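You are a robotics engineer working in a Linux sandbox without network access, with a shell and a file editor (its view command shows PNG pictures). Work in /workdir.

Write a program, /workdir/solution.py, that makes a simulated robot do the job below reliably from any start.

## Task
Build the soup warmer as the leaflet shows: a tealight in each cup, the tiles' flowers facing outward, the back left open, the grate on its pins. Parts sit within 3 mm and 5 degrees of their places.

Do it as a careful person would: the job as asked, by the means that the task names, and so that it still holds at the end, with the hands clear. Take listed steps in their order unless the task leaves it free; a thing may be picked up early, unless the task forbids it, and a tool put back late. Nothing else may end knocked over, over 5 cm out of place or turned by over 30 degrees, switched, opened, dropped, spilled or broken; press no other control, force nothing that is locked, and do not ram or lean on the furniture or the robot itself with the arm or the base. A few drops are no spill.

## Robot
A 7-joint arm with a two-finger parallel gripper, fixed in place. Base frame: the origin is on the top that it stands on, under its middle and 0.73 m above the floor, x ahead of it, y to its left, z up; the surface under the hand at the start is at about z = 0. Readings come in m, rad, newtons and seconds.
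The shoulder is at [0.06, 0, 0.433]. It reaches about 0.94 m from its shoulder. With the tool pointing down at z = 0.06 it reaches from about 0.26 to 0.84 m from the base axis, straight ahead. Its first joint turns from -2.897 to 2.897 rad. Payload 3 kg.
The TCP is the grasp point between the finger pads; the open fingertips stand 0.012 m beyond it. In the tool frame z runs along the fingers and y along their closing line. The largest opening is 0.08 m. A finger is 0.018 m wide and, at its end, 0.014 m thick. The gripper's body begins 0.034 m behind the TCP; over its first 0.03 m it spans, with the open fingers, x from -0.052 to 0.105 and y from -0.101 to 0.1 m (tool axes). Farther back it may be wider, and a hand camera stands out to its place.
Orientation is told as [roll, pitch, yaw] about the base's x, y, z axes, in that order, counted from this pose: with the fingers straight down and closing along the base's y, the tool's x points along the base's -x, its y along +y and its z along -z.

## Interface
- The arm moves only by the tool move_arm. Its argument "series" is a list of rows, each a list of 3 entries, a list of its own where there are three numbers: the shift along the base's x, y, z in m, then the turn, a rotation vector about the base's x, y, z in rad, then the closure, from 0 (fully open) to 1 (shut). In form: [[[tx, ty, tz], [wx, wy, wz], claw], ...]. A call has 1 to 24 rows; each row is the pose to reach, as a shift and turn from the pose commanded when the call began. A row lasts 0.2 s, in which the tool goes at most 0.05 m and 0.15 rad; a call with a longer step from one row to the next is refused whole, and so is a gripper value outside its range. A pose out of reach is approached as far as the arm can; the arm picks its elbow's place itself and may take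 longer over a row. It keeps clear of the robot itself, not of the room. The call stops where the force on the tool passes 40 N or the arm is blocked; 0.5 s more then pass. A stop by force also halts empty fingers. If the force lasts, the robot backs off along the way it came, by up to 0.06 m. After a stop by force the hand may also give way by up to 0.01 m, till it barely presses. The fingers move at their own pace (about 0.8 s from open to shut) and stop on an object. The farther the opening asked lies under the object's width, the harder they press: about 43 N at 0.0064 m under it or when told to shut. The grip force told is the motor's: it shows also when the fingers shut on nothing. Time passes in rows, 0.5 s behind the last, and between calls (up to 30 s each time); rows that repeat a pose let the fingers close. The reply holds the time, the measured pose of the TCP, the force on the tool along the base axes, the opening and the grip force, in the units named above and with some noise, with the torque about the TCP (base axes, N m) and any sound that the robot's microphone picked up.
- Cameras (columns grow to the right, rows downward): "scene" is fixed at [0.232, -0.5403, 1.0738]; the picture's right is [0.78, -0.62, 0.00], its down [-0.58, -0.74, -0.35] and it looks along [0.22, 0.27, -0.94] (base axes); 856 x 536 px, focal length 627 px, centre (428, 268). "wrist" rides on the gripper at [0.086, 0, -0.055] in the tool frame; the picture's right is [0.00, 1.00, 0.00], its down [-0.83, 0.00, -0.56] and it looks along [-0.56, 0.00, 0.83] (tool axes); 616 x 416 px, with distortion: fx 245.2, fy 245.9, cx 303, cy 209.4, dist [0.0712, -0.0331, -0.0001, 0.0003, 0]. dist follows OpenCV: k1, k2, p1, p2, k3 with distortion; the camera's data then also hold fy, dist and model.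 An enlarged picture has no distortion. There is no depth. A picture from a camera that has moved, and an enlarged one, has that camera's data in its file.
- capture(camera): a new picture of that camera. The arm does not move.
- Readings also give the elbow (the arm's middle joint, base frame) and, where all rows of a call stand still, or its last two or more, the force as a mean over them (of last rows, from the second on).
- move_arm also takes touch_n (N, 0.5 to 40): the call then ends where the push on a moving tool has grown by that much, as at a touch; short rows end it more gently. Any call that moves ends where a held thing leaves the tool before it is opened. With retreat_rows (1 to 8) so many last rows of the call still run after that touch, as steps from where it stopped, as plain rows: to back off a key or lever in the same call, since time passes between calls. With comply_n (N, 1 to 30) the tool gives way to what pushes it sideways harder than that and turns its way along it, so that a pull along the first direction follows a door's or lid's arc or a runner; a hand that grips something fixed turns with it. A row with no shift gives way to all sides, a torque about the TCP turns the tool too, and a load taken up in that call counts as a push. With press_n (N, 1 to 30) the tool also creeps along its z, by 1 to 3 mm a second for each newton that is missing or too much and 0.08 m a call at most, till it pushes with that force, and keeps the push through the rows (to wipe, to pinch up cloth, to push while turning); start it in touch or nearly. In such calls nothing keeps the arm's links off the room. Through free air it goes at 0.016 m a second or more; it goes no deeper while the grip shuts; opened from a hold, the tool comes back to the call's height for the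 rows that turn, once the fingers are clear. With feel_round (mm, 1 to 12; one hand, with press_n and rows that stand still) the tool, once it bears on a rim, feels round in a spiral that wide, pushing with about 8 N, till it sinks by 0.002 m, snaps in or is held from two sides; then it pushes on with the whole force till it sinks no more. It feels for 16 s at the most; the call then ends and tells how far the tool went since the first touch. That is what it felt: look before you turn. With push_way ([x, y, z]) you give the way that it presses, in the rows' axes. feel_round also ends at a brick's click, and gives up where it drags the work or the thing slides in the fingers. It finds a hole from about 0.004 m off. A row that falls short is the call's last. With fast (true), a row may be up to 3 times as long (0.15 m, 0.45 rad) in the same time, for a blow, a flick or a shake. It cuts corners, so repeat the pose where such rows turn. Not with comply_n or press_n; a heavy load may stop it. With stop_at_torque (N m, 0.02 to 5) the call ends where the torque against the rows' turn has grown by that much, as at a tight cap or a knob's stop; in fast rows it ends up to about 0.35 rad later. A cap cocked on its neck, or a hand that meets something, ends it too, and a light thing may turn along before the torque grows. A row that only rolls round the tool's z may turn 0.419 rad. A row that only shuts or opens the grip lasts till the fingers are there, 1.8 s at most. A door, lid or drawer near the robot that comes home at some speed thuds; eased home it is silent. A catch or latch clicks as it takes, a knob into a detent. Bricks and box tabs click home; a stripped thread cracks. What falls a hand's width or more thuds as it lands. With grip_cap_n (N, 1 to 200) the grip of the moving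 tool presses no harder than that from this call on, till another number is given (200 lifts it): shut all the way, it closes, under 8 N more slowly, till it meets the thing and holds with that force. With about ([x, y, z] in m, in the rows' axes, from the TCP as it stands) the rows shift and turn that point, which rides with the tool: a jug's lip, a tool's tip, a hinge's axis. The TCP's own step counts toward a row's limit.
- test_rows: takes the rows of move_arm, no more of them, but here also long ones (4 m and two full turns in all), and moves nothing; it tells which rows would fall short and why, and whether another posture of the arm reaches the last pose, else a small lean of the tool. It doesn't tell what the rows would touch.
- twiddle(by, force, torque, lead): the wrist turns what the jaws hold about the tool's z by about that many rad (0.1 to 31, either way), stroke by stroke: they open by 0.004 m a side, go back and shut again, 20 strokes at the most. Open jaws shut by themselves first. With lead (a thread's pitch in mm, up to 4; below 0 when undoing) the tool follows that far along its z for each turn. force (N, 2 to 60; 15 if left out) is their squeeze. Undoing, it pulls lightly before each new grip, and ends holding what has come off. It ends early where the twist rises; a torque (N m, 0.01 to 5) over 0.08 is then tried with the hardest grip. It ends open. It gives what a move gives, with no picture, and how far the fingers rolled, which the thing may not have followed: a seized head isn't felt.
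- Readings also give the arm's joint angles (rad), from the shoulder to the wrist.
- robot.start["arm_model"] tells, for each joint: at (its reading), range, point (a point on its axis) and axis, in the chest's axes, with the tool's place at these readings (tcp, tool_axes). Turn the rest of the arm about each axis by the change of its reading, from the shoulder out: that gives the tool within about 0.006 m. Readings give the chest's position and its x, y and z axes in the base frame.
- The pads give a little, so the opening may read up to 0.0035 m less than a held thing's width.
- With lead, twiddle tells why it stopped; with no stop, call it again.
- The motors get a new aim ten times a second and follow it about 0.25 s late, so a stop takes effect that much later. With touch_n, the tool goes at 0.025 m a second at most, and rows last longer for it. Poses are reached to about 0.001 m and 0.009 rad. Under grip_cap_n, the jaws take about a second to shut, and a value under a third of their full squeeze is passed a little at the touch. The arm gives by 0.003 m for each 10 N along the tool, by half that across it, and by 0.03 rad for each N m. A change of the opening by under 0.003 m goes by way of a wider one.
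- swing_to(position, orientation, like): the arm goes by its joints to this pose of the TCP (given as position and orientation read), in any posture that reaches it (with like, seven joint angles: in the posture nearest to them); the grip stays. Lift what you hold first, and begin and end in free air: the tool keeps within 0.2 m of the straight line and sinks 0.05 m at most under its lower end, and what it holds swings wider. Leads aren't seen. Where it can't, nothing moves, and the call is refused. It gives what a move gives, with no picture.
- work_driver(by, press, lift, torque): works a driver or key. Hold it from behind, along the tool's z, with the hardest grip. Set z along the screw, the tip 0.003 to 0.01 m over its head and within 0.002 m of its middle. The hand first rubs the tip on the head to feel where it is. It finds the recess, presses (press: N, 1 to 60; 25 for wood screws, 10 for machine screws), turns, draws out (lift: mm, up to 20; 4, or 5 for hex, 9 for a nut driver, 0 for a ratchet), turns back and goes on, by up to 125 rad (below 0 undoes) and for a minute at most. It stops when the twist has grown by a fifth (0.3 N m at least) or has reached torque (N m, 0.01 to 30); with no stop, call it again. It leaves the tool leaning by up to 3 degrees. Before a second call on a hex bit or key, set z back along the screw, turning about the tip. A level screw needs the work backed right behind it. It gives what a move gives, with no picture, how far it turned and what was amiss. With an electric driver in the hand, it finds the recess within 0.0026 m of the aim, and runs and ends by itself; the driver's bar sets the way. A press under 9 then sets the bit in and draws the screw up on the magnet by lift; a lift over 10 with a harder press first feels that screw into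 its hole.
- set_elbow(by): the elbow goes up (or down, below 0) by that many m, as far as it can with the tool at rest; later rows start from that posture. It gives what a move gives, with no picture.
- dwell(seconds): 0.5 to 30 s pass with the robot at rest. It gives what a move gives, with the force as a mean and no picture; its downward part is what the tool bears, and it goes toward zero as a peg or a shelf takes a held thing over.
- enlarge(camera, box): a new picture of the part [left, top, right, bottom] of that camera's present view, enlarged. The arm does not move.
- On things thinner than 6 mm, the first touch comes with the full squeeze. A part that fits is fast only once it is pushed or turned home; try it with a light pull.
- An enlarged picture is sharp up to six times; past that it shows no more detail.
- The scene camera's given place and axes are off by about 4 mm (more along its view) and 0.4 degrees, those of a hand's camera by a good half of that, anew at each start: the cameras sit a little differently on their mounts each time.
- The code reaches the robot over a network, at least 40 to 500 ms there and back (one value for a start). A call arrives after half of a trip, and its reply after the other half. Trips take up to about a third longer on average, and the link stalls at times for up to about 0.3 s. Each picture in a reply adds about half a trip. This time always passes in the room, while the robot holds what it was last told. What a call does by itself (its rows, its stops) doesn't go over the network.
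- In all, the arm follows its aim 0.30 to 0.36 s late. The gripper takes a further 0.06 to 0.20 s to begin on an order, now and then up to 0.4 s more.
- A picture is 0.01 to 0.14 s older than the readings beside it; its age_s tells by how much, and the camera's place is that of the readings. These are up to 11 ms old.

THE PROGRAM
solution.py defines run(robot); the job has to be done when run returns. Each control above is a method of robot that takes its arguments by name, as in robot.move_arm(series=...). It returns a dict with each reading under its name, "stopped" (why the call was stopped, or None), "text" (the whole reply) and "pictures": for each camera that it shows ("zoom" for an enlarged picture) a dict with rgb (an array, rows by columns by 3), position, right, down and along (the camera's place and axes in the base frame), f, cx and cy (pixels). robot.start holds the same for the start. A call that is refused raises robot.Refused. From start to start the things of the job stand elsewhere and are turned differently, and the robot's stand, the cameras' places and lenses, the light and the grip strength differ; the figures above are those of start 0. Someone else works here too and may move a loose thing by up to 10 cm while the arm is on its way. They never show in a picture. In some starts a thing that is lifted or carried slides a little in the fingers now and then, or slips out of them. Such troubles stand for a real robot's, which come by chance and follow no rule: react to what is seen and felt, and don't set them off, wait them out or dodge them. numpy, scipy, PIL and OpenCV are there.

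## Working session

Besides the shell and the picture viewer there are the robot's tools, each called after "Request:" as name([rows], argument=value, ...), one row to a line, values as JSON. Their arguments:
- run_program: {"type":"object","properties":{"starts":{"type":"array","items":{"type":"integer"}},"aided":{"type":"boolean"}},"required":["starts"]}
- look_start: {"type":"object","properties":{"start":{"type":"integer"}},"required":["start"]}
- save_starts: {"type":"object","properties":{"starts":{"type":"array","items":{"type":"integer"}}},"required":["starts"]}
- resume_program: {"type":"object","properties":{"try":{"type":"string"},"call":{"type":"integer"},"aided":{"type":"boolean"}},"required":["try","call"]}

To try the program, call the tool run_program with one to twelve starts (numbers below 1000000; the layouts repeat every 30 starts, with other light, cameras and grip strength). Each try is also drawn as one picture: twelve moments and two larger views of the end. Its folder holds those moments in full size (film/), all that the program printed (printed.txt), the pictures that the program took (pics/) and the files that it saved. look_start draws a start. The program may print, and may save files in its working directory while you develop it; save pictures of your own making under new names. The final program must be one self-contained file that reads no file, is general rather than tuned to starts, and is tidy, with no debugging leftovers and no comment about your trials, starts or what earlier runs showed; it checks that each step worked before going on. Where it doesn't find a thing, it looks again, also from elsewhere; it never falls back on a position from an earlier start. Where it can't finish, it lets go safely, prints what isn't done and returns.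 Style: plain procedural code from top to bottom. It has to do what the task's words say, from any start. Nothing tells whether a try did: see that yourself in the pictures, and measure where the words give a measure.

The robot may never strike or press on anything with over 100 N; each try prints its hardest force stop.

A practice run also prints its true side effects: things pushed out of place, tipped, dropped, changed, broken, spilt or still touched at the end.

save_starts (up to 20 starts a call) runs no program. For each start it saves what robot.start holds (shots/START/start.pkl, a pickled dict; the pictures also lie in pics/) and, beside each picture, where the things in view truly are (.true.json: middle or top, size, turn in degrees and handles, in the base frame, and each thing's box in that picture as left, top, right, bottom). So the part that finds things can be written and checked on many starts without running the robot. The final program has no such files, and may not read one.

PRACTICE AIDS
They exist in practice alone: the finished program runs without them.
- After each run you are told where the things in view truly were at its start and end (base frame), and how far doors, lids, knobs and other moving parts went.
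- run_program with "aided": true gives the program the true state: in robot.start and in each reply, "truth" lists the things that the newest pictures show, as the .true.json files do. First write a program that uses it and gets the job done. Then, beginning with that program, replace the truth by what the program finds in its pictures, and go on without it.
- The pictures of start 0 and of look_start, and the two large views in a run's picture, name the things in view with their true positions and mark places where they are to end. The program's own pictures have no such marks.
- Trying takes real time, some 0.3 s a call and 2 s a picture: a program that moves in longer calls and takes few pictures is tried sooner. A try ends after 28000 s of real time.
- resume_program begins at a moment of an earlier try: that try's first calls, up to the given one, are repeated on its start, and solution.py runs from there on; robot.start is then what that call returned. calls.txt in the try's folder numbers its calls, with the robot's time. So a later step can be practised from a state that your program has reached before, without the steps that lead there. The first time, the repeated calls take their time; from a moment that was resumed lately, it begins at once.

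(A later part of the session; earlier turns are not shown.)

```bash
cd /workdir; cat src/1_geometry.py
```

```text
"""Builds the soup warmer: cups, tealights, posts, tiles, grate, in the leaflet's order.

Parts are found by their colours in the hand camera's pictures and measured by fitting their
edges. Each is looked at again before it is gripped, in the fingers before it is put in, and in
its place afterwards. Lengths are in metres, and poses are 4 x 4 matrices. A part's frame is at its
middle; the hand's frame is at the TCP, with z toward the wrist and x away from the camera.
"""
from contextlib import suppress

import cv2
import numpy as np
from scipy import ndimage
from scipy.spatial.transform import Rotation

MM = 0.001
DEG = np.pi / 180
world = {}


# ---------------------------------------------------------------- poses

def frame(place=(0, 0, 0), yaw=0.0, pitch=0.0, roll=0.0):
    pose = np.eye(4)
    pose[:3, :3] = Rotation.from_euler("xyz", [roll, pitch, yaw]).as_matrix()
    pose[:3, 3] = place
    return pose


def nudge(step):
    """The pose made of a shift and a rotation vector; rows of them give as many poses."""
    pose = np.tile(np.eye(4), (*step.shape[:-1], 1, 1))
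    pose[..., :3, :3] = Rotation.from_rotvec(step[..., 3:6]).as_matrix()
    pose[..., :3, 3] = step[..., :3]
    return pose


def shifted(pose, x=0.0, y=0.0, z=0.0):
    moved = pose.copy()
    moved[..., :3, 3] += (x, y, z)
    return moved


def turned(pose, turn):
    """A pose turned on the spot by a rotation vector in the base axes."""
    moved = pose.copy()
    moved[:3, :3] = Rotation.from_rotvec(turn).as_matrix() @ pose[:3, :3]
    return moved


def difference(target, pose):
    """The shift and the rotation vector, in the base axes, that lead from pose to target."""
    turn = Rotation.from_matrix(target[:3, :3] @ pose[:3, :3].T).as_rotvec()
    return target[:3, 3] - pose[:3, 3], turn


def apply(pose, points):
    return np.asarray(points) @ pose[:3, :3].T + pose[:3, 3]


def heading(pose):
    return np.arctan2(-pose[..., 0, 1], pose[..., 1, 1])


def tilt(pose):
    return np.arccos(np.clip(pose[..., 2, 2], -1, 1))


def apart(first, second):
    return np.linalg.norm(first[:3, 3] - second[:3, 3])


def askew(first, second):
    return np.linalg.norm(difference(first, second)[1])


def unit(vectors):
    return vectors / (np.linalg.norm(vectors, axis=-1, keepdims=True) + 1e-12)


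inv = np.linalg.inv


# ---------------------------------------------------------------- shapes (given in mm)

def box(x, y, z):
    """A solid: its middle, its half sizes and whether it is round."""
    spans = np.array([x, y, z], float) * MM
    return spans.mean(1), np.abs(spans[:, 1] - spans[:, 0]) / 2, False


def cylinder(radius, z):
    return box((-radius, radius), (-radius, radius), z)[:2] + (True,)


def ring(count):
    angles = np.arange(count) * 2 * np.pi / count
    return np.c_[np.cos(angles), np.sin(angles), np.zeros(count)]


def corners(solid):
    middle, half, is_round = solid
    plan = ring(16) if is_round else np.array([[1, 1, 0], [-1, 1, 0], [-1, -1, 0], [1, -1, 0]])
    return middle + half * np.vstack([plan + [0, 0, 1], plan - [0, 0, 1]])


def within(solids, points):
    inside = np.zeros(len(points), bool)
    for middle, half, is_round in solids:
        local = np.abs(points - middle) / half
        inside |= (local < 1).all(1) & (not is_round or np.hypot(local[:, 0], local[:, 1]) < 1)
    return inside


def edge_samples(points, tangents, first, second, bevel):
    """Rows of point, tangent, the normals of the two faces that meet there, and edge radius."""
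    columns = np.broadcast_arrays(points, tangents, first, second)
    return np.c_[np.hstack(columns), np.full(len(points), bevel * MM)]


def circle_edges(middle, radius, count, up=1, side=1, bevel=0.0):
    """The rim of a round body (side 1), or a line on a flat face (side 0)."""
    out, face = ring(count), np.array([0.0, 0.0, up])
    return edge_samples((np.array(middle) + radius * out) * MM, np.cross(face, out), face,
                        out if side else face, bevel)


def rectangle_edges(middle, half, spacing):
    """The outline of a rectangle on a face that looks up."""
    points = corners((np.array(middle) * MM, np.array([*half, 0]) * MM, False))[:4]
    lines = []
    for start, end in zip(points, np.roll(points, 1, 0)):
        count = max(2, round(np.linalg.norm(end - start) / MM / spacing))
        along = (np.arange(count)[:, None] + 1) / (count + 1)
        lines.append(edge_samples(start + along * (end - start), unit(end - start),
                                  [0, 0, 1], [0, 0, 1], 0))
    return np.vstack(lines)


def box_edges(solids, spacing, bevel, least=3):
    """The outer edges of a body made of boxes."""
    lines, axes = [], np.eye(3)
    for middle, half, _ in solids:
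        for axis in range(3):
            count = max(least, round(2 * half[axis] / MM / spacing))
            along = (2 * (np.arange(count)[:, None] + 1) / (count + 1) - 1) * axes[axis]
            for first in (axes[axis - 1], -axes[axis - 1]):
                for second in (axes[axis - 2], -axes[axis - 2]):
                    points = middle + half * (along + first + second)
                    seam = within(solids, points + 0.1 * MM * (first - second))
                    seam |= within(solids, points + 0.1 * MM * (second - first))
                    lines.append(edge_samples(points, axes[axis], first, second, bevel)[~seam])
    return np.vstack(lines)


def skin(solids, spacing):
    """Samples of a body's surface: rows of point and outward normal, as long as the area it stands for."""
    rows = []
    for middle, half, is_round in solids:
        counts = np.ceil(2 * half / MM / spacing).astype(int)
        for normal in np.vstack([np.eye(3), -np.eye(3)]):
            steps = [[side] if side else (2 * np.arange(count) + 1) / count - 1
                     for side, count in zip(normal, counts)]
            grid = np.stack(np.meshgrid(*steps), -1).reshape(-1, 3)
            normals = np.tile(normal * 4 * half[normal == 0].prod() / len(grid), (len(grid), 1))
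            if is_round and not normal[2]:
                grid[:, :2] = unit(grid[:, :2])
                normals = grid * [1, 1, 0] * np.linalg.norm(normals[0]) * np.pi / 4
            points = middle + half * grid
            outer = ~within(solids, points + 0.1 * MM * unit(normals))
            outer &= within(solids, points - 0.1 * MM * unit(normals))
            rows.append(np.c_[points, normals][outer])
    return np.vstack(rows)


def faces(samples, *sides):
    """The samples on the top (side 1), round the body (side 0) or on the bottom (side -1)."""
    return samples[np.isin(np.sign(samples[:, 5]), sides)]


def tile_skin():
    """A tile is beige but for its face, which is white with pink flowers."""
    samples = skin(TILE, 5.6)
    face = samples[:, 4] < 0
    along, up = samples[:, [0, 2]].T / MM
    bloom = np.any([np.hypot(along - x, up) < radius for x, radius in FLOWERS], axis=0)
    return dict(pink=samples[face & bloom] * [1, 1, 1, 3, 3, 3], glaze=samples[face & ~bloom],
                beige=samples[~face])


def posed_edges(pose, edges):
    directions = edges[:, 3:12].reshape(-1, 3) @ pose[:3, :3].T
    return np.c_[apply(pose, edges[:, :3]), directions.reshape(-1, 9), edges[:, 12]]


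SIGNS = [(-1, -1), (1, -1), (1, 1), (-1, 1)]
SOCKETS = [(65 * x, 65 * y) for x, y in SIGNS]
RECESSES = [(-28, 0), (28, 0)]
LABEL = (0, -75.6, 11.2)
FLOWERS = [(-31, 9), (0, 13), (31, 9)]
TILE_FACE = frame((0, -2 * MM, 0), roll=90 * DEG)

BASE = [box((-82.5, 82.5), (-82.5, 82.5), (-11, 11))]
CUP = [cylinder(22.2, (-9, 9))]
TEALIGHT = [cylinder(19, (-8, 8))]
POST = [box((2.5 * x, 10 * x), (2.5 * y, 10 * y), (-25.5, 28.5)) for x, y in SIGNS] + [
    box((-5, 5), (-5, 5), (-25.5, 28.5)), box((-7, 7), (-7, 7), (-35.3, -25.5)),
    cylinder(3.5, (28.5, 36.5))]
TILE = [box((-59.5, 59.5), (-2, 2), (-25, 25))]
GRATE = [box(x, (-57, 57), (-4.5, 4.5)) for x in ((-74, -57), (-36, -28), (-4, 4), (28, 36), (57, 74))] + [
    box((-74, 74), (57 * side, 74 * side), (-4.5, 4.5)) for side in (-1, 1)]

# For each kind: its solids, half size, how many turns about its z look alike, how many the kit
# holds, its skin by colours, and its edges.
KINDS = {
    "base": dict(
        solids=BASE, half=(82.5, 82.5, 11), alike=4, count=1,
        skin=dict(slate=faces(skin(BASE, 9), 1)),
        edges=np.vstack([box_edges(BASE, 7, 0.7), rectangle_edges(LABEL, (25.2, 4.6), 5)]
                        + [rectangle_edges((x, y, 10.8), (7.4, 7.4), 3) for x, y in SOCKETS])),
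    "cup": dict(
        solids=CUP, half=(22.2, 22.2, 9), alike=24, count=2,
        skin=dict(gold=skin(CUP, 4.5)),
        edges=np.vstack([circle_edges((0, 0, 9), 22.2, 60, bevel=0.3),
                         circle_edges((0, 0, -7.5), 22.2, 60, up=-1, bevel=0.3)])),
    "tealight": dict(
        solids=TEALIGHT, half=(19, 19, 8), alike=24, count=2,
        skin=dict(white=faces(skin(TEALIGHT, 3), 1), tin=faces(skin(TEALIGHT, 5), 0, -1)),
        edges=np.vstack([circle_edges((0, 0, 8), 19, 60, bevel=0.3),
                         circle_edges((0, 0, -8), 19, 40, up=-1, bevel=0.8)])),
    "post": dict(
        solids=POST, half=(10, 10, 36.5), alike=4, count=4,
        skin=dict(copper=skin([box((-10, 10), (-10, 10), (-25.5, 28.5))] + POST[-2:], 4.5)),
        edges=box_edges(POST[:-1], 2.5, 0.3)),
    "tile": dict(
        solids=TILE, half=(59.5, 2, 25), alike=1, count=3,
        skin=tile_skin(),
        edges=np.vstack([box_edges([box((-59.5, 59.5), (-2.1, 2.1), (-25, 25))], 6, 0.4, least=9)] + [
            posed_edges(TILE_FACE, circle_edges((x, 0, 0), 0.33 * radius, 12, side=0))
            for x, radius in FLOWERS])),
    "grate": dict(
        solids=GRATE, half=(74, 74, 4.5), alike=2, count=1,
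        skin=dict(black=skin(GRATE, 9)),
        edges=box_edges(GRATE, 5, 0.3)),
}
ROUND = ("cup", "tealight")

# Where the parts belong, in the frame of the base and in the leaflet's order.
SLOTS = {
    "cup": [frame((x * MM, y * MM, 15.5 * MM)) for x, y in RECESSES],
    "tealight": [frame((x * MM, y * MM, 24 * MM)) for x, y in RECESSES],
    "post": [frame((x * MM, y * MM, 36.5 * MM)) for x, y in SOCKETS],
    "tile": [frame(yaw=yaw * DEG) @ frame((0, -65 * MM, 36 * MM)) for yaw in (0, 90, -90)],
    "grate": [frame((0, 0, 69.5 * MM))],
}

# For each kind: its width between the fingers, how deep it enters its seat, how far above its seat
# the fingers may stop it, and how far above its seat it counts as in.
WIDTH = dict(cup=44.4 * MM, tealight=38 * MM, post=20 * MM, tile=4 * MM, grate=8 * MM)
DEPTH = dict(cup=4.5 * MM, tealight=9 * MM, post=11 * MM, tile=54 * MM, grate=8 * MM)
DROP = dict(cup=0, tealight=3.5 * MM, post=0, tile=0, grate=0)
SLACK = dict(cup=2.2 * MM, tealight=5.5 * MM, post=5 * MM, tile=20 * MM, grate=4 * MM)


def extent(kind, margin=0.0):
    return corners((0, np.array(KINDS[kind]["half"]) * MM + margin, kind in ROUND))


def alike(kind, pose):
    """All poses that look like this one. A tile looks the same with its other long edge up."""
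    if kind == "tile":
        return [pose, pose @ frame(pitch=np.pi)]
    count = KINDS[kind]["alike"]
    return [pose @ frame(yaw=k * 2 * np.pi / count) for k in range(count)]


def overturned(part):
    """Tells whether a cup or a tealight lies on its side or upside down."""
    return part["kind"] in ROUND and tilt(part["pose"]) > 55 * DEG


def height_under(kind, pose):
    """How far a part reaches below its middle."""
    half, up = np.array(KINDS[kind]["half"]) * MM, np.abs(pose[..., 2, :3])
    if kind in ROUND:
        return half[0] * np.hypot(up[..., 0], up[..., 1]) + half[2] * up[..., 2]
    return up @ half


def levelled(kind, pose):
    """The nearest pose in which a part rests squarely on one of its sides."""
    up = pose[2, :3]
    side = np.eye(3)[np.abs(up).argmax()] * np.sign(up)
    if kind in ROUND and not side[2]:
        side = unit(up * [1, 1, 0])
    axis = pose[:3, :3] @ np.cross(side, up)
    return turned(pose, unit(axis) * np.arcsin(np.linalg.norm(axis)))


def finger_solids(gap):
    inner = gap / MM / 2
    return [box((-width, width), (side * inner, side * (inner + thickness)), z)
            for side in (-1, 1)
            for width, thickness, z in ((9, 14.5, (-12, 6)), (10, 21, (6, 20)), (11, 27, (20, 36)))]


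HAND = [box((-19, 19), (-103, 103), (34, 44)), box((-24, 24), (-103, 103), (44, 60)),
        box((-32, 32), (-103, 103), (60, 105)), box((30, 54), (-24, 24), (45, 88)),
        box((-105, -75), (-20, 20), (48, 66)), box((-113, -30), (-20, 20), (64, 98)),
        cylinder(48, (105, 200))]
PALM = box((-17, 17), (-100, 100), (35.5, 100))
PLINTH = box((-195, 153), (-136, 216), (0, 101))
ROBOT = [box((-195, 153), (-136, 216), (68, 101)), box((-70, 160), (-100, 100), (101, 330))]
```

```bash
cd /workdir; sed -n 1,320p src/2_vision.py
```

```text
# ---------------------------------------------------------------- pictures

def given_camera(picture):
    pose = np.eye(4)
    pose[:3] = np.array([picture[key] for key in ("right", "down", "along", "position")]).T
    pose[:3, :3] = Rotation.from_matrix(pose[:3, :3]).as_matrix()
    return pose


def learn_lens(picture):
    world["lens"] = dict(f=picture["f"], centre=np.array([picture["cx"], picture["cy"]]),
                         size=np.array(picture["rgb"].shape[1::-1]),
                         hand_in_camera=inv(given_camera(picture)) @ world["hand"])


def make_view(picture):
    """A picture without distortion, with its camera's pose and the pixels that show the table."""
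    rgb, f, centre = picture["rgb"], picture["f"], np.array([picture["cx"], picture["cy"]]) - 0.5
    covered = np.zeros(rgb.shape[:2], np.uint8)
    if "dist" in picture:
        lens = np.array([[f, 0, centre[0]], [0, picture["fy"], centre[1]], [0, 0, 1]])
        plain = np.array([[f, 0, centre[0]], [0, f, centre[1]], [0, 0, 1]])
        maps = cv2.initUndistortRectifyMap(lens, np.array(picture["dist"], float), None, plain,
                                           rgb.shape[1::-1], cv2.CV_32FC1)
        rgb = cv2.remap(rgb, *maps, cv2.INTER_CUBIC, borderMode=cv2.BORDER_REPLICATE)
        covered = cv2.remap(covered, *maps, cv2.INTER_NEAREST, borderValue=1)
    given = given_camera(picture)
    lab = cv2.cvtColor(rgb.astype(np.float32) / 255, cv2.COLOR_RGB2Lab)
    logs = np.log(cv2.GaussianBlur(rgb.astype(np.float32), (0, 0), 0.7) + 6)
    view = dict(given=given, f=f, centre=centre, size=np.array(rgb.shape[1::-1]), gap=world["gap"],
                hand=given @ world["lens"]["hand_in_camera"], lab=cv2.GaussianBlur(lab, (0, 0), 0.8),
                tones=np.dstack([-np.diff(logs, axis=2), logs.mean(2)]))
    for solid in ROBOT:
        paint_solid(covered, view, np.eye(4), solid)
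    view["inside"] = cv2.dilate(covered, np.ones((5, 5), np.uint8)) == 0
    for solid in finger_solids(view["gap"]) + HAND[:2]:
        paint_solid(covered, view, view["hand"], solid)
    if world["held"]:
        for solid in KINDS[world["held"]["kind"]]["solids"]:
            paint_solid(covered, view, world["held"]["pose"], solid)
    view["open"] = cv2.dilate(covered, np.ones((7, 7), np.uint8)) == 0
    return view


def camera_of(view):
    return view["given"] @ world["mount"]


def project(view, points, camera=None):
    camera = camera_of(view) if camera is None else camera
    local = (np.asarray(points) - camera[:3, 3]) @ camera[:3, :3]
    return view["centre"] + view["f"] * local[..., :2] / np.maximum(local[..., 2:], MM)


def pixels_per_metre(view, point):
    camera = camera_of(view)
    return view["f"] / max((point - camera[:3, 3]) @ camera[:3, 2], MM)


def paint(image, points, value):
    hull = cv2.convexHull(np.round(np.clip(points, -1e4, 1e4) * 16).astype(np.int32))
    cv2.fillConvexPoly(image, hull, value, cv2.LINE_8, 4)


def paint_solid(image, view, pose, solid):
    """Paints what a solid covers in a picture; what lies behind the camera is cut off."""
    camera, points = camera_of(view), apply(pose, corners(solid))
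    depth = (points - camera[:3, 3]) @ camera[:3, 2] - 20 * MM
    front, back = depth > 0, depth <= 0
    if front.any():
        share = depth[front, None] / (depth[front, None] - depth[back])
        cuts = points[front, None] + share[..., None] * (points[back] - points[front, None])
        paint(image, project(view, np.vstack([points[front], cuts.reshape(-1, 3)])), 1)


def sample(image, pixels):
    """The image's values at these pixels (rows by columns by 2), 0 outside it."""
    pixels = np.clip(pixels, -1e4, 1e4).astype(np.float32)
    return cv2.remap(image.astype(np.float32, copy=False), pixels, None, cv2.INTER_LINEAR)


def shows(view, colour):
    """Where a picture shows a colour. Colours are told by how they differ from the table's."""
    if "colours" not in view:
        red, yellow, light = np.moveaxis(view["tones"] - world["wood"], 2, 0)
        view["colours"] = colours = dict(
            wood=(np.abs(red) < 0.06) & (np.abs(yellow) < 0.11),
            blue=(red < -0.225) & (yellow < -0.25) & (light > -1.2),
            slate=(np.abs(red + 0.18) < 0.045) & (np.abs(yellow + 0.33) < 0.07) & (light > -1.1),
            white=(np.abs(red + 0.12) < 0.055) & (np.abs(yellow + 0.21) < 0.07) & (light > -0.7),
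            black=(light < -0.95) & (yellow < -0.12) & (red < 0.05),
            copper=(red - 0.45 * yellow > 0.13) & (yellow > -0.15) & (red > 0.1),
            gold=(yellow - 1.6 * red > 0.22) & (yellow > -0.1),
            pink=(red > 0.08) & (yellow < -0.25),
            glaze=(red > -0.17) & (np.abs(yellow + 0.24) < 0.08) & (light > -0.7),
            beige=(np.abs(red + 0.03) < 0.055) & (np.abs(yellow + 0.11) < 0.05))
        colours.update(foreign=~colours["wood"] & ~colours["blue"], tin=colours["white"] | colours["slate"])
    return view["colours"][colour] & view["open"]


# ---------------------------------------------------------------- the map of the table

CELL = 2 * MM
MAP_CORNER = np.array([-0.25, -0.85])
MAP_POINTS = MAP_CORNER + CELL * np.dstack(np.meshgrid(np.arange(700), np.arange(850)))


def cells(points):
    return (np.asarray(points)[..., :2] - MAP_CORNER) / CELL


def lookup(grid, points):
    index = np.rint(cells(points)).astype(int)
    return grid[np.clip(index[..., 1], 0, grid.shape[0] - 1), np.clip(index[..., 0], 0, grid.shape[1] - 1)]


def disc(radius):
    size = 2 * round(radius / CELL) + 1
    return cv2.getStructuringElement(cv2.MORPH_ELLIPSE, (size, size))


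def map_to_picture(view, height):
    """The homography from the cells of the map, at a height, to a picture's pixels."""
    lens = np.array([[view["f"], 0, view["centre"][0]], [0, view["f"], view["centre"][1]], [0, 0, 1]])
    plane = np.array([[CELL, 0, MAP_CORNER[0]], [0, CELL, MAP_CORNER[1]], [0, 0, height], [0, 0, 1]])
    return lens @ inv(camera_of(view))[:3] @ plane


def votes(views, masks, height):
    """For each cell of the map at a height: how many pictures mark it, and how many see it."""
    total = 0
    for view, mask in zip(views, masks):
        total += cv2.warpPerspective(np.dstack([mask, view["open"]]).astype(np.float32),
                                     map_to_picture(view, height), MAP_POINTS.shape[1::-1],
                                     flags=cv2.INTER_LINEAR | cv2.WARP_INVERSE_MAP)
    return total[..., 0], total[..., 1]


def cover_tall_things(view):
    """Leaves out of a picture what may be the leaflet with its drawings, or lies off the table."""
    for height in np.arange(-10 * MM, min(0.28, camera_of(view)[2, 3] - 20 * MM), 30 * MM):
        view["open"] &= cv2.warpPerspective(world["tall"], map_to_picture(view, height), tuple(view["size"]),
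                                            borderValue=1) < 10 * MM
    return view


def learn_wood(views):
    """The table's colour: the commonest warm one within the arm's reach."""
    ahead = MAP_POINTS[::5, ::5]
    ahead = ahead[(ahead[..., 0] > 0.2) & (np.linalg.norm(ahead, axis=2) < 0.8)]
    ahead = np.c_[ahead, np.zeros(len(ahead))][None]
    seen = [(view, project(view, ahead)) for view in views]
    tones = np.vstack([sample(view["tones"], at)[sample(view["open"], at) == 1] for view, at in seen])
    warmth = tones[:, 0] + tones[:, 1]
    wood = np.median(tones[warmth > np.percentile(warmth, 70)], axis=0)
    for _ in range(4):
        wood = np.median(tones[np.abs(tones[:, :2] - wood[:2]).max(1) < 0.05], axis=0)
    world["wood"] = wood


def most(views, colours, height, radius):
    """The cells where most pictures show one of these colours, but for specks under a radius."""
    masks = [np.any([shows(view, colour) for colour in colours], axis=0) for view in views]
    marked, seen = votes(views, masks, height)
    return cv2.morphologyEx((marked > 0.5 * seen + 0.1).astype(np.uint8), cv2.MORPH_OPEN, disc(radius))


def outlines(grid):
    """The outlines of a map's patches, the largest first."""
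    found = cv2.findContours(grid, cv2.RETR_EXTERNAL, cv2.CHAIN_APPROX_SIMPLE)[0]
    return sorted(found, key=cv2.contourArea)[::-1]


def map_mats(views):
    blue, mats = most(views, ["blue"], 8 * MM, 2 * MM), np.zeros(MAP_POINTS.shape[:2], np.uint8)
    near_blue = cv2.dilate(blue, disc(30 * MM)) & most(views, ["blue", "black"], 8 * MM, 0)
    joined = cv2.morphologyEx(blue | near_blue, cv2.MORPH_OPEN, disc(6 * MM))
    for outline in outlines(cv2.morphologyEx(joined, cv2.MORPH_CLOSE, disc(8 * MM)))[:2]:
        if cv2.contourArea(cv2.convexHull(outline)) * CELL ** 2 > 0.02:
            paint(mats, cv2.boxPoints(cv2.minAreaRect(outline)), 1)
    world["ground"] = mats * np.float32(8 * MM)


def map_holders(views):
    """The low wooden holders on the mats."""
    wood = most(views, ["wood"], 19 * MM, 0) & cv2.erode((world["ground"] > 0).astype(np.uint8), disc(8 * MM))
    world["holders"] = cv2.dilate(wood, disc(2 * MM)) * np.float32(21 * MM)


def map_tall_things(views):
    """All that lies off the table, and whatever large thing stands on it, is kept clear of."""
    table = most(views, ["wood"], 0, 12 * MM) | (world["ground"] > 0)
    for part in parts_of("base"):
        paint(table, cells(apply(part["pose"], 1.3 * corners(BASE[0]))), 1)
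    paint(table, cells(1.15 * corners(PLINTH)), 1)
    top = np.zeros_like(table)
    paint(top, outlines(cv2.morphologyEx(table, cv2.MORPH_CLOSE, disc(10 * MM)))[0][:, 0], 1)
    other = (1 - top) | ((1 - table) & most(views, ["foreign"], 0, 0))
    tall = cv2.morphologyEx(other, cv2.MORPH_CLOSE, disc(4 * MM))
    tall = cv2.morphologyEx(tall, cv2.MORPH_OPEN, disc(50 * MM))
    tall = cv2.morphologyEx(cv2.dilate(tall, disc(22 * MM)) & other, cv2.MORPH_OPEN, disc(4 * MM))
    world["tall"] = tall * np.float32(0.28)
    patches, count = ndimage.label(tall & cv2.erode(top, disc(30 * MM)))
    if count:
        leaflet = patches == np.bincount(patches[patches > 0]).argmax()
        world["tall"][leaflet] = np.minimum(15 * MM + 2 * depth_behind_front(MAP_POINTS[leaflet]), 0.28)


def depth_behind_front(points):
    """How far points lie behind their longest edge that faces the robot. The leaflet leans back from it."""
    ways = ring(180)[:, :2]
    depths = points @ ways[ways @ unit(points.mean(0)) > 0.8].T
    depths -= depths.min(0)
    return depths[:, (depths < 12 * MM).sum(0).argmax()]


# ---------------------------------------------------------------- fitting a part to pictures

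# A part counts as found where the shares of its outline and of its colour that show add up to this.
FOUND = 1.25
# What counts neither for nor against a colour: things stand on the base, and shaded beige is like wood.
NEUTRAL = dict(slate="foreign", beige="wood")


def hidden(points, eye, pose, solids):
    """Which points have one of these solids between them and the eye."""
    back = inv(pose)
    points, eye = apply(back, points), apply(back, eye)
    ray = eye - points + 1e-9
    covered = np.zeros(len(points), bool)
    for middle, half, is_round in solids:
        start = points - middle
        low, high = (-half - start) / ray, (half - start) / ray
        near, far = np.minimum(low, high).max(1), np.maximum(low, high).min(1)
        if is_round:
            a, b = (ray[:, :2] ** 2).sum(1), (ray[:, :2] * start[:, :2]).sum(1)
            root = np.sqrt(np.maximum(b * b - a * ((start[:, :2] ** 2).sum(1) - half[0] ** 2), 0))
            near, far = np.maximum(near, (-b - root) / a), np.minimum(far, (root - b) / a)
        covered |= (near < far) & (far > 0) & (near < 1)
    return covered


def visible_edges(part, pose, view):
    """The edge samples that a picture should show: points and tangents, and which are outlines."""
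    model, eye = KINDS[part["kind"]], camera_of(view)[:3, 3]
    edges = posed_edges(pose, model["edges"])
    points, tangents, first, second, bevel = np.split(edges, [3, 6, 9, 12], axis=1)
    sight = unit(eye - points)
    facing = np.c_[(first * sight).sum(1), (second * sight).sum(1)]
    flat = (first * second).sum(1) > 0.5
    sheer = (facing.min(1) < 0.03) | flat
    across = unit(np.cross(tangents, sight))
    across *= np.sign((across * (first + second)).sum(1))[:, None]
    shown = points + bevel * (np.where(sheer[:, None], across, unit(first + second)) - first - second)
    behind = points + across * 2 / pixels_per_metre(view, pose[:3, 3]) - 0.2 * sight
    outline = flat | sheer & ~hidden(behind, eye, pose, model["solids"])
    pixels = project(view, shown)
    keep = (facing.max(1) > np.where(flat, 0.3, 0.02)) & (np.abs((tangents * sight).sum(1)) < 0.95)
    keep &= ((pixels > 6) & (pixels < view["size"] - 7)).all(1)
    keep &= sample(view["inside"], pixels[None])[0] > 0.99
    if part["kind"] in ("base", "grate"):
        keep &= outline
    probe = points + 0.4 * MM * (first + second)
    keep &= ~hidden(probe, eye, pose, model["solids"])
    keep &= ~hidden(probe + 0.5 * MM * sight, eye, view["hand"], finger_solids(view["gap"] + MM) + [PALM])
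    for other in world["parts"]:
        if other is not part and apart(other["pose"], pose) < 0.2:
            keep &= ~hidden(probe, eye, other["pose"], KINDS[other["kind"]]["solids"])
    back = inv(pose)
    return apply(back, shown[keep]), tangents[keep] @ back[:3, :3].T, outline[keep]


def match_edges(view, points, tangents, reach):
    """For each sample the clearest edge within reach across it: its pixel, normal and strength."""
    pixels = project(view, points)
    along = unit(project(view, points + 0.1 * MM * tangents) - pixels)
    normal = along[:, ::-1] * [-1, 1]
    steps = np.arange(-np.ceil(reach) - 1, np.ceil(reach) + 1.1, 0.5)
    line = pixels[:, None] + steps[:, None] * normal[:, None]
    profile = sum(sample(view["lab"], line + k * along[:, None]) for k in (-1.5, 0, 1.5)) / 3
    slope = np.linalg.norm((profile[:, 2:] - profile[:, :-2]) * [1, 1.6, 1.6], axis=2)
    before, here, after = slope[:, :-2], slope[:, 1:-1], slope[:, 2:]
    peaks = np.where((here >= before) & (here >= after), here, 0)
    best = np.argmax(peaks * np.exp(-(steps[2:-2] / reach) ** 2), axis=1)
    before, here, after, strength = (a[np.arange(len(best)), best] for a in (before, here, after, peaks))
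    offset = steps[2:-2][best] + 0.25 * np.clip((before - after) / (before - 2 * here + after - 1e-9), -1, 1)
    return pixels + offset[:, None] * normal, normal, strength


def fit(part, views, pose, sigma, reach=3 * MM, pivot=None):
    """Moves a pose until the part's edges meet those in the pictures.

    sigma tells how far it may be off, along and about the axes of pivot; with six more entries the
    camera's mount is fitted too. Gives the pose and the share of its outline that is seen there.
    """
    pivot = frame(pose[:3, 3]) if pivot is None else pivot
    local, mount, sigma = inv(pivot) @ pose, world["mount"], np.array(sigma)
    step, share = np.zeros(len(sigma)), 0.0

    def current(step):
        return pivot @ nudge(step) @ local, mount @ nudge(step[6:]) if len(step) > 6 else mount

    def misses(step):
        pose, seat = current(step)
        across = [(project(view, apply(pose, points), view["given"] @ seat) - pixels) * normal
                  for view, points, pixels, normal, *_ in matches]
        return np.vstack(across).sum(1)

    for stage, shrink in enumerate((1, 1, 0.6, 0.35, 0.2, 0.1, 0.1)):
        pose, world["mount"] = current(step)
        if stage in (0, 2, 5):
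            edges = [visible_edges(part, pose, view) for view in views]
        matches = []
        for view, (points, tangents, outline) in zip(views, edges):
            if len(points):
                scale = pixels_per_metre(view, pose[:3, 3])
                span = max(2.0, shrink * reach * scale, 0.5 * MM * scale)
                along = tangents @ pose[:3, :3].T
```

```bash
cd /workdir; sed -n 320,610p src/2_vision.py
```

```text
                along = tangents @ pose[:3, :3].T
                pixels, normal, strength = match_edges(view, apply(pose, points), along, span)
                worth = 40 / max(len(points), 50) / (0.7 ** 2 + (0.2 * MM * scale) ** 2)
                trust = worth * np.clip(strength / 3 - 0.2, 0, 1) * np.where(outline, 1, 0.3)
                matches.append((view, points, pixels, normal, strength, outline, trust,
                                np.full(len(points), span)))
        if not matches:
            break
        strength, outline, trust, span = map(np.concatenate, list(zip(*matches))[4:])
        miss = misses(step)
        slopes = np.array([misses(step + 1e-5 * axis) - miss for axis in np.eye(len(step))]).T / 1e-5
        change = np.zeros(len(step))
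        for _ in range(5):
            weight = trust / (1 + ((miss + slopes @ change) / (0.25 * span)) ** 2)
            normal_matrix = slopes.T @ (weight[:, None] * slopes) + np.diag(sigma ** -2.0)
            change = -np.linalg.solve(normal_matrix, slopes.T @ (weight * miss) + step / sigma ** 2)
        step = step + change
        good = (np.abs(miss + slopes @ change) < 0.5 * span) & (strength > 1.5)
        share = good[outline].sum() / max(outline.sum(), 25)
    pose, world["mount"] = current(step)
    return pose, share


def views_of(views, place, radius):
    """The pictures that show something of the surroundings of a place."""
    around = place + radius * np.vstack([ring(8), ring(8) / 2])[None]
    return [view for view in views if sample(view["open"], project(view, around)).mean() > 0.2]


def colour_maps(part, views, place, colours=None):
    """For each picture and each colour of a part: where it shows near a place, and where it could."""
    kind, maps = part["kind"], []
    for view in views:
        eye, covered = camera_of(view)[:3, 3], np.zeros(view["open"].shape, np.uint8)
        for other in world["parts"]:
            nearer = np.linalg.norm(other["pose"][:3, 3] - eye) < np.linalg.norm(place - eye)
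            if other is not part and (other["kind"] == kind or nearer and other["kind"] in ("post", "tile")):
                paint(covered, project(view, apply(other["pose"], extent(other["kind"]))), 1)
        blur = np.clip(1.2 * MM * pixels_per_metre(view, place), 0.5, 12)
        for colour, samples in KINDS[kind]["skin"].items():
            shown = np.any([shows(view, name) for name in colours or [colour]], axis=0)
            clear = view["open"] & (covered == 0)
            if colour in NEUTRAL:
                clear &= shown | ~shows(view, NEUTRAL[colour])
            layers = cv2.GaussianBlur(np.dstack([shown & clear, clear]).astype(np.float32), (0, 0), blur)
            maps.append((view, np.linalg.norm(place - eye), colour, samples.astype(np.float32), layers))
    return maps


def coverage(maps, poses):
    """For each pose, the areas of the part's skin that show its colour, are in sight, and face a camera."""
    areas = np.zeros((3, len(poses)))
    for view, distance, colour, samples, layers in maps:
        local = (inv(camera_of(view)) @ poses)[:, :3].astype(np.float32)
        points = local[:, :, :3] @ samples[:, :3].T + local[:, :, 3:]
        pixels = points[:, :2] * (view["f"] / np.maximum(points[:, 2:], MM))
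        found = sample(layers, pixels.transpose(0, 2, 1) + view["centre"].astype(np.float32))
        away = local[:, None, :, 3] / np.linalg.norm(local[:, None, :, 3], axis=2, keepdims=True) ** 3
        facing = np.maximum(-(away @ local[:, :, :3])[:, 0] @ samples[:, 3:].T, 0) * distance ** 2
        if colour == "tin":
            # Tin is a mirror: it is grey only where it faces upward.
            facing *= poses[:, 2, :3] @ unit(samples[:, 3:]).T > 0.5
        areas += [(facing * found[..., 0]).sum(1), (facing * found[..., 1]).sum(1), facing.sum(1)]
    return areas


def agreement(maps, poses):
    shown, in_sight, _ = coverage(maps, poses)
    return 2 * shown - in_sight


def colour_share(part, views, pose, colours=None):
    """The share of a part's place in the pictures that shows its colour, or nan if out of sight."""
    shown, in_sight, facing = coverage(colour_maps(part, views, pose[:3, 3], colours), pose[None])[:, 0]
    return shown / in_sight if in_sight * len(views) > 0.4 * facing else np.nan


def search(kind, maps, poses, spread):
    """Of these poses and others that stray from the best by less and less, the one that agrees best."""
    for shrink in 0.75 ** np.arange(12 if spread[3] else 6):
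        poses[:, 2, 3] = np.maximum(poses[:, 2, 3], height_under(kind, poses) - MM)
        best = poses[np.argsort(-agreement(maps, poses))[:40 if spread[3] else 12]]
        poses = np.repeat(best, 20, axis=0)
        steps = world["chance"].normal(size=(len(poses), 6)) * spread * shrink
        poses[:, :3, :3] = nudge(steps)[:, :3, :3] @ poses[:, :3, :3]
        poses[:, :3, 3] += steps[:, :3]
        poses[::20] = best
    return best[0]


def scattered(kind, turns, near, radius, count):
    """Poses with these turns, strewn about a place and set down on the table, a mat or the base."""
    poses = np.array(turns)[world["chance"].integers(len(turns), size=count)]
    offsets = unit(world["chance"].normal(size=(count, 2))) * np.sqrt(world["chance"].random((count, 1)))
    poses[:, :2, 3] = near[:2] + radius * offsets
    ground = lookup(world["ground"], poses[:, :3, 3])
    for part in parts_of("base") if kind != "base" else ():
        ground[within(BASE, apply(inv(part["pose"]), poses[:, :3, 3]) * [1, 1, 0])] = 22 * MM
    poses[:, 2, 3] = ground + height_under(kind, poses) + (8 * MM * (ground > 0) if kind == "grate" else 0)
    return poses


def usual_turns(kind):
    turns = [frame(yaw=yaw * DEG) for yaw in range(0, 360 // KINDS[kind]["alike"], 3)]
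    if kind == "post":
        turns += [frame(yaw=yaw * DEG, pitch=90 * DEG) for yaw in range(0, 360, 3)]
    return turns[:1] if kind in ROUND else turns


def is_level(kind, pose):
    return askew(levelled(kind, pose), pose) < 3.5 * DEG


def fit_resting(part, views, pose, reach=3 * MM):
    """Fits a part that rests on something. Gives its pose and how well edges and colours agree."""
    kind = part["kind"]
    if is_level(kind, pose):
        pose, lean = levelled(kind, pose), 0.05 * DEG if kind == "base" else 0.5 * DEG
    else:
        lean = 3 * DEG
    rise = 0.05 * MM if kind == "base" else 2 * MM if len(views) > 1 else 0.7 * MM
    pose, share = fit(part, views, pose, [reach, reach, rise, lean, lean, 5 * DEG], reach)
    sunk = lookup(world["ground"], pose[:3, 3]) + height_under(kind, pose) - pose[2, 3]
    if 0 < sunk < 2 * MM and kind != "base":
        pose = shifted(pose, z=sunk)
    return pose, share + min(np.nan_to_num(colour_share(part, views, pose)), share + 0.2)


def locate(part, views, near, radius):
    """The best pose for a part near a place, be it standing, lying or leaning, and its merit."""
    kind, place = part["kind"], np.array([near[0], near[1], 20 * MM])
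    close = 1 < len(views) < 5
    views = views_of(views, place, radius)
    maps, turns = colour_maps(part, views, place), usual_turns(kind)
    starts = scattered(kind, turns, near, radius, min(300 * len(turns), 3000))
    if "pose" in part:
        starts[::2] = part["pose"]
    stray = [4 * MM, 4 * MM, 2 * MM * (len(views) > 1 and kind != "base"), 0, 0, 4 * DEG]
    guesses = [search(kind, maps, starts, stray)]
    if kind == "base":
        pose = label_in_front(part, views, fit_resting(part, views, guesses[0], 8 * MM)[0])
        pose, merit = fit_resting(part, views, pose)
        return pose, merit + 0.35
    last = [other["pose"] for other in world["lost"] + [part] if other["kind"] == kind and "pose" in other]
    last = [pose for pose in last if np.linalg.norm(pose[:2, 3] - near[:2]) < radius + 60 * MM]
    free = [pose for pose in seats(kind).values() if np.linalg.norm(pose[:2, 3] - near[:2]) < radius]
    pose, merit = best_fit(part, views, guesses + last + free)
    if merit > 1.7 or not close:
        return pose, merit
    turns = nudge(np.c_[np.zeros((3000, 3)), Rotation.random(3000, world["chance"]).as_rotvec()])
    starts = scattered(kind, turns, near, radius, 9000)
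    starts[::3, 2, 3] += 60 * MM * world["chance"].random(3000)
    guesses = [search(kind, maps, np.vstack([starts, guesses + last]), [5 * MM] * 3 + [12 * DEG] * 3)]
    guesses += [pose @ nudge(step) for pose in last
                for step in world["chance"].normal(size=(12, 6)) * ([4 * MM] * 3 + [3 * DEG] * 3)]
    if kind in ROUND:
        guesses += list(scattered(kind, [levelled(kind, guesses[0])], guesses[0][:2, 3], 5 * MM, 6))
        # Which end is the top does not show from afar.
        up = last[-1][:3, 2] if last else np.array([0, 0, 1])
        guesses = [guess @ frame(pitch=np.pi * (guess[:3, 2] @ up < 0)) for guess in guesses]
    other, other_merit = best_fit(part, views, guesses)
    return (other, other_merit) if other_merit > merit + 0.05 else (pose, merit)


def best_fit(part, views, guesses):
    poses = [pose for guess in guesses for pose in ends_swapped(part["kind"], guess)]
    return max((fit_resting(part, views, pose) for pose in poses), key=lambda result: result[1])


def ends_swapped(kind, pose):
    """A pose, and for a post or a round part that lies on its side also the one that points the other way."""
    lying = kind == "post" and tilt(pose) > 0.5 or kind in ROUND and abs(pose[2, 2]) < 0.5
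    return [pose, pose @ frame(pitch=np.pi)] if lying else [pose]


def ends_told_apart(tealight, view):
    """A tealight's pose as a close view shows it: its bottom is plain, its top has a wick."""
    pose, (radius, _, height) = tealight["pose"], TEALIGHT[0][1]
    facing = unit(camera_of(view)[:3, 3] - pose[:3, 3]) @ pose[:3, 2]
    across = np.linspace(-radius, radius, 81)
    face = np.dstack(np.meshgrid(across, across, height * np.sign(facing)))
    light = sample(view["tones"][..., 2], project(view, apply(pose, face)))
    detail = np.abs(cv2.GaussianBlur(light, (0, 0), 1) - cv2.GaussianBlur(light, (0, 0), 3))
    plain = np.percentile(detail[np.hypot(face[..., 0], face[..., 1]) < 0.65 * radius], 99.5) < 0.05
    return pose @ frame(pitch=np.pi) if abs(facing) > 0.4 and plain == (facing > 0) else pose


def label_in_front(part, views, pose):
    """The base's pose, turned by right angles so that its front is where the label shows."""
    label = np.array([[[x, LABEL[1] + y, LABEL[2]] for x in range(-24, 25, 4)] for y in (-3, 0, 3)]) * MM
    poses = alike("base", pose)
    scores = [sum(sample(shows(view, "gold"), project(view, apply(pose, label))).sum() for view in views)
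              - askew(pose, part.get("pose", pose)) for pose in poses]
    return poses[np.argmax(scores)]


# ---------------------------------------------------------------- the list of parts

# The colours that give a part away: at what height and how widely they show (mm), how much they
# count, and how much of them may show on other things.
CLUES = dict(slate=(22, 36, 1, 0), black=(24, 36, 1, 0), gold=(15, 12, 1, 0), white=(21, 10, 1, 0),
             copper=(15, 6, 1, 0), pink=(28, 6, 3, 0), beige=(12, 12, 1, 0.4))


def parts_of(kind):
    return [part for part in world["parts"] if part["kind"] == kind]


def loose(kind):
    return [part for part in parts_of(kind) if part["slot"] is None and part is not world["held"]]


def missing(kind):
    return KINDS[kind]["count"] - len(parts_of(kind))


def base():
    return parts_of("base")[0]


def seats(kind):
    """The poses of the places that are still free for a kind, by their numbers."""
    taken = [part["slot"] for part in parts_of(kind)]
    return {slot: base()["pose"] @ pose for slot, pose in enumerate(SLOTS[kind]) if slot not in taken}


def take_seat(part):
    """Counts a part as built in if it was measured in a free place. Tells whether it was."""
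    kind, pose = part["kind"], part["pose"]
    for slot, seat in seats(kind).items():
        skew = tilt(pose) if kind in ROUND else min(askew(pose, like) for like in alike(kind, seat))
        if apart(pose, seat) < 2.5 * MM and skew < 4.5 * DEG:
            part.update(slot=slot, pose=seat)
    return part["slot"] is not None


def lose(part):
    """Strikes a part off the list, and notes where to look for it."""
    world["parts"] = [other for other in world["parts"] if other is not part]
    world["lost"].append(part)


def unexplained(kind, colour, views):
    """A map of how likely a part of this kind, other than the known ones, shows a colour in each cell."""
    masks = []
    for view in views:
        known = np.zeros(view["open"].shape, np.uint8)
        for part in world["parts"]:
            if part["kind"] in (kind, "tile", "grate"):
                for solid in KINDS[part["kind"]]["solids"]:
                    paint_solid(known, view, part["pose"], solid)
            elif part["kind"] == "base" and kind == "cup":
                paint_solid(known, view, part["pose"], box((-42, 42), (-84, -70), (-11, 11)))
        masks.append(shows(view, colour) & (cv2.dilate(known, np.ones((5, 5), np.uint8)) == 0))
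    height, blur, gain, floor = CLUES[colour]
    marked, seen = votes(views, masks, height * MM)
    likely = marked / (seen + 0.3) * (cv2.dilate(world["tall"], disc(14 * MM)) == 0)
    if colour == "beige":
        likely *= world["holders"] == 0
    likely[(MAP_POINTS[..., 0] < -0.05) | (np.linalg.norm(MAP_POINTS, axis=2) > 0.98)] = 0
    paint(likely, cells(corners(PLINTH) * [0.9, 1.12, 1]), 0)
    return gain * (cv2.GaussianBlur(likely, (0, 0), blur * MM / CELL) - floor)


def discover(kind, views):
    """Adds the missing parts of a kind that the pictures show. Gives the places that stay in doubt."""
    size, doubts = 14 * MM if kind == "tile" else max(KINDS[kind]["half"][0], 18) * MM, []
    clues = [colour for colour in KINDS[kind]["skin"] if colour in CLUES]
    likely, tried = None, np.zeros(MAP_POINTS.shape[:2], np.uint8)
    while views and missing(kind) and len(doubts) < 4:
        if likely is None:
            likely = np.max([unexplained(kind, colour, views) for colour in clues], axis=0)
        likely *= 1 - tried
        if likely.max() < 0.15:
            break
        near = MAP_POINTS[np.unravel_index(likely.argmax(), likely.shape)]
        paint(tried, cells(near + 1.6 * size * ring(12)[:, :2]), 1)
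        part = dict(kind=kind, slot=None, failures=max([0] + [lost["failures"] for lost in world["lost"]]))
        part["pose"], merit = locate(part, views, near, max(size, 36 * MM))
        if merit < FOUND or any(apart(part["pose"], other["pose"]) < 15 * MM for other in parts_of(kind)):
            doubts.append(near)
        else:
            world["parts"].append(part)
            likely = None
            if kind != "base":
                take_seat(part)
    return doubts
```

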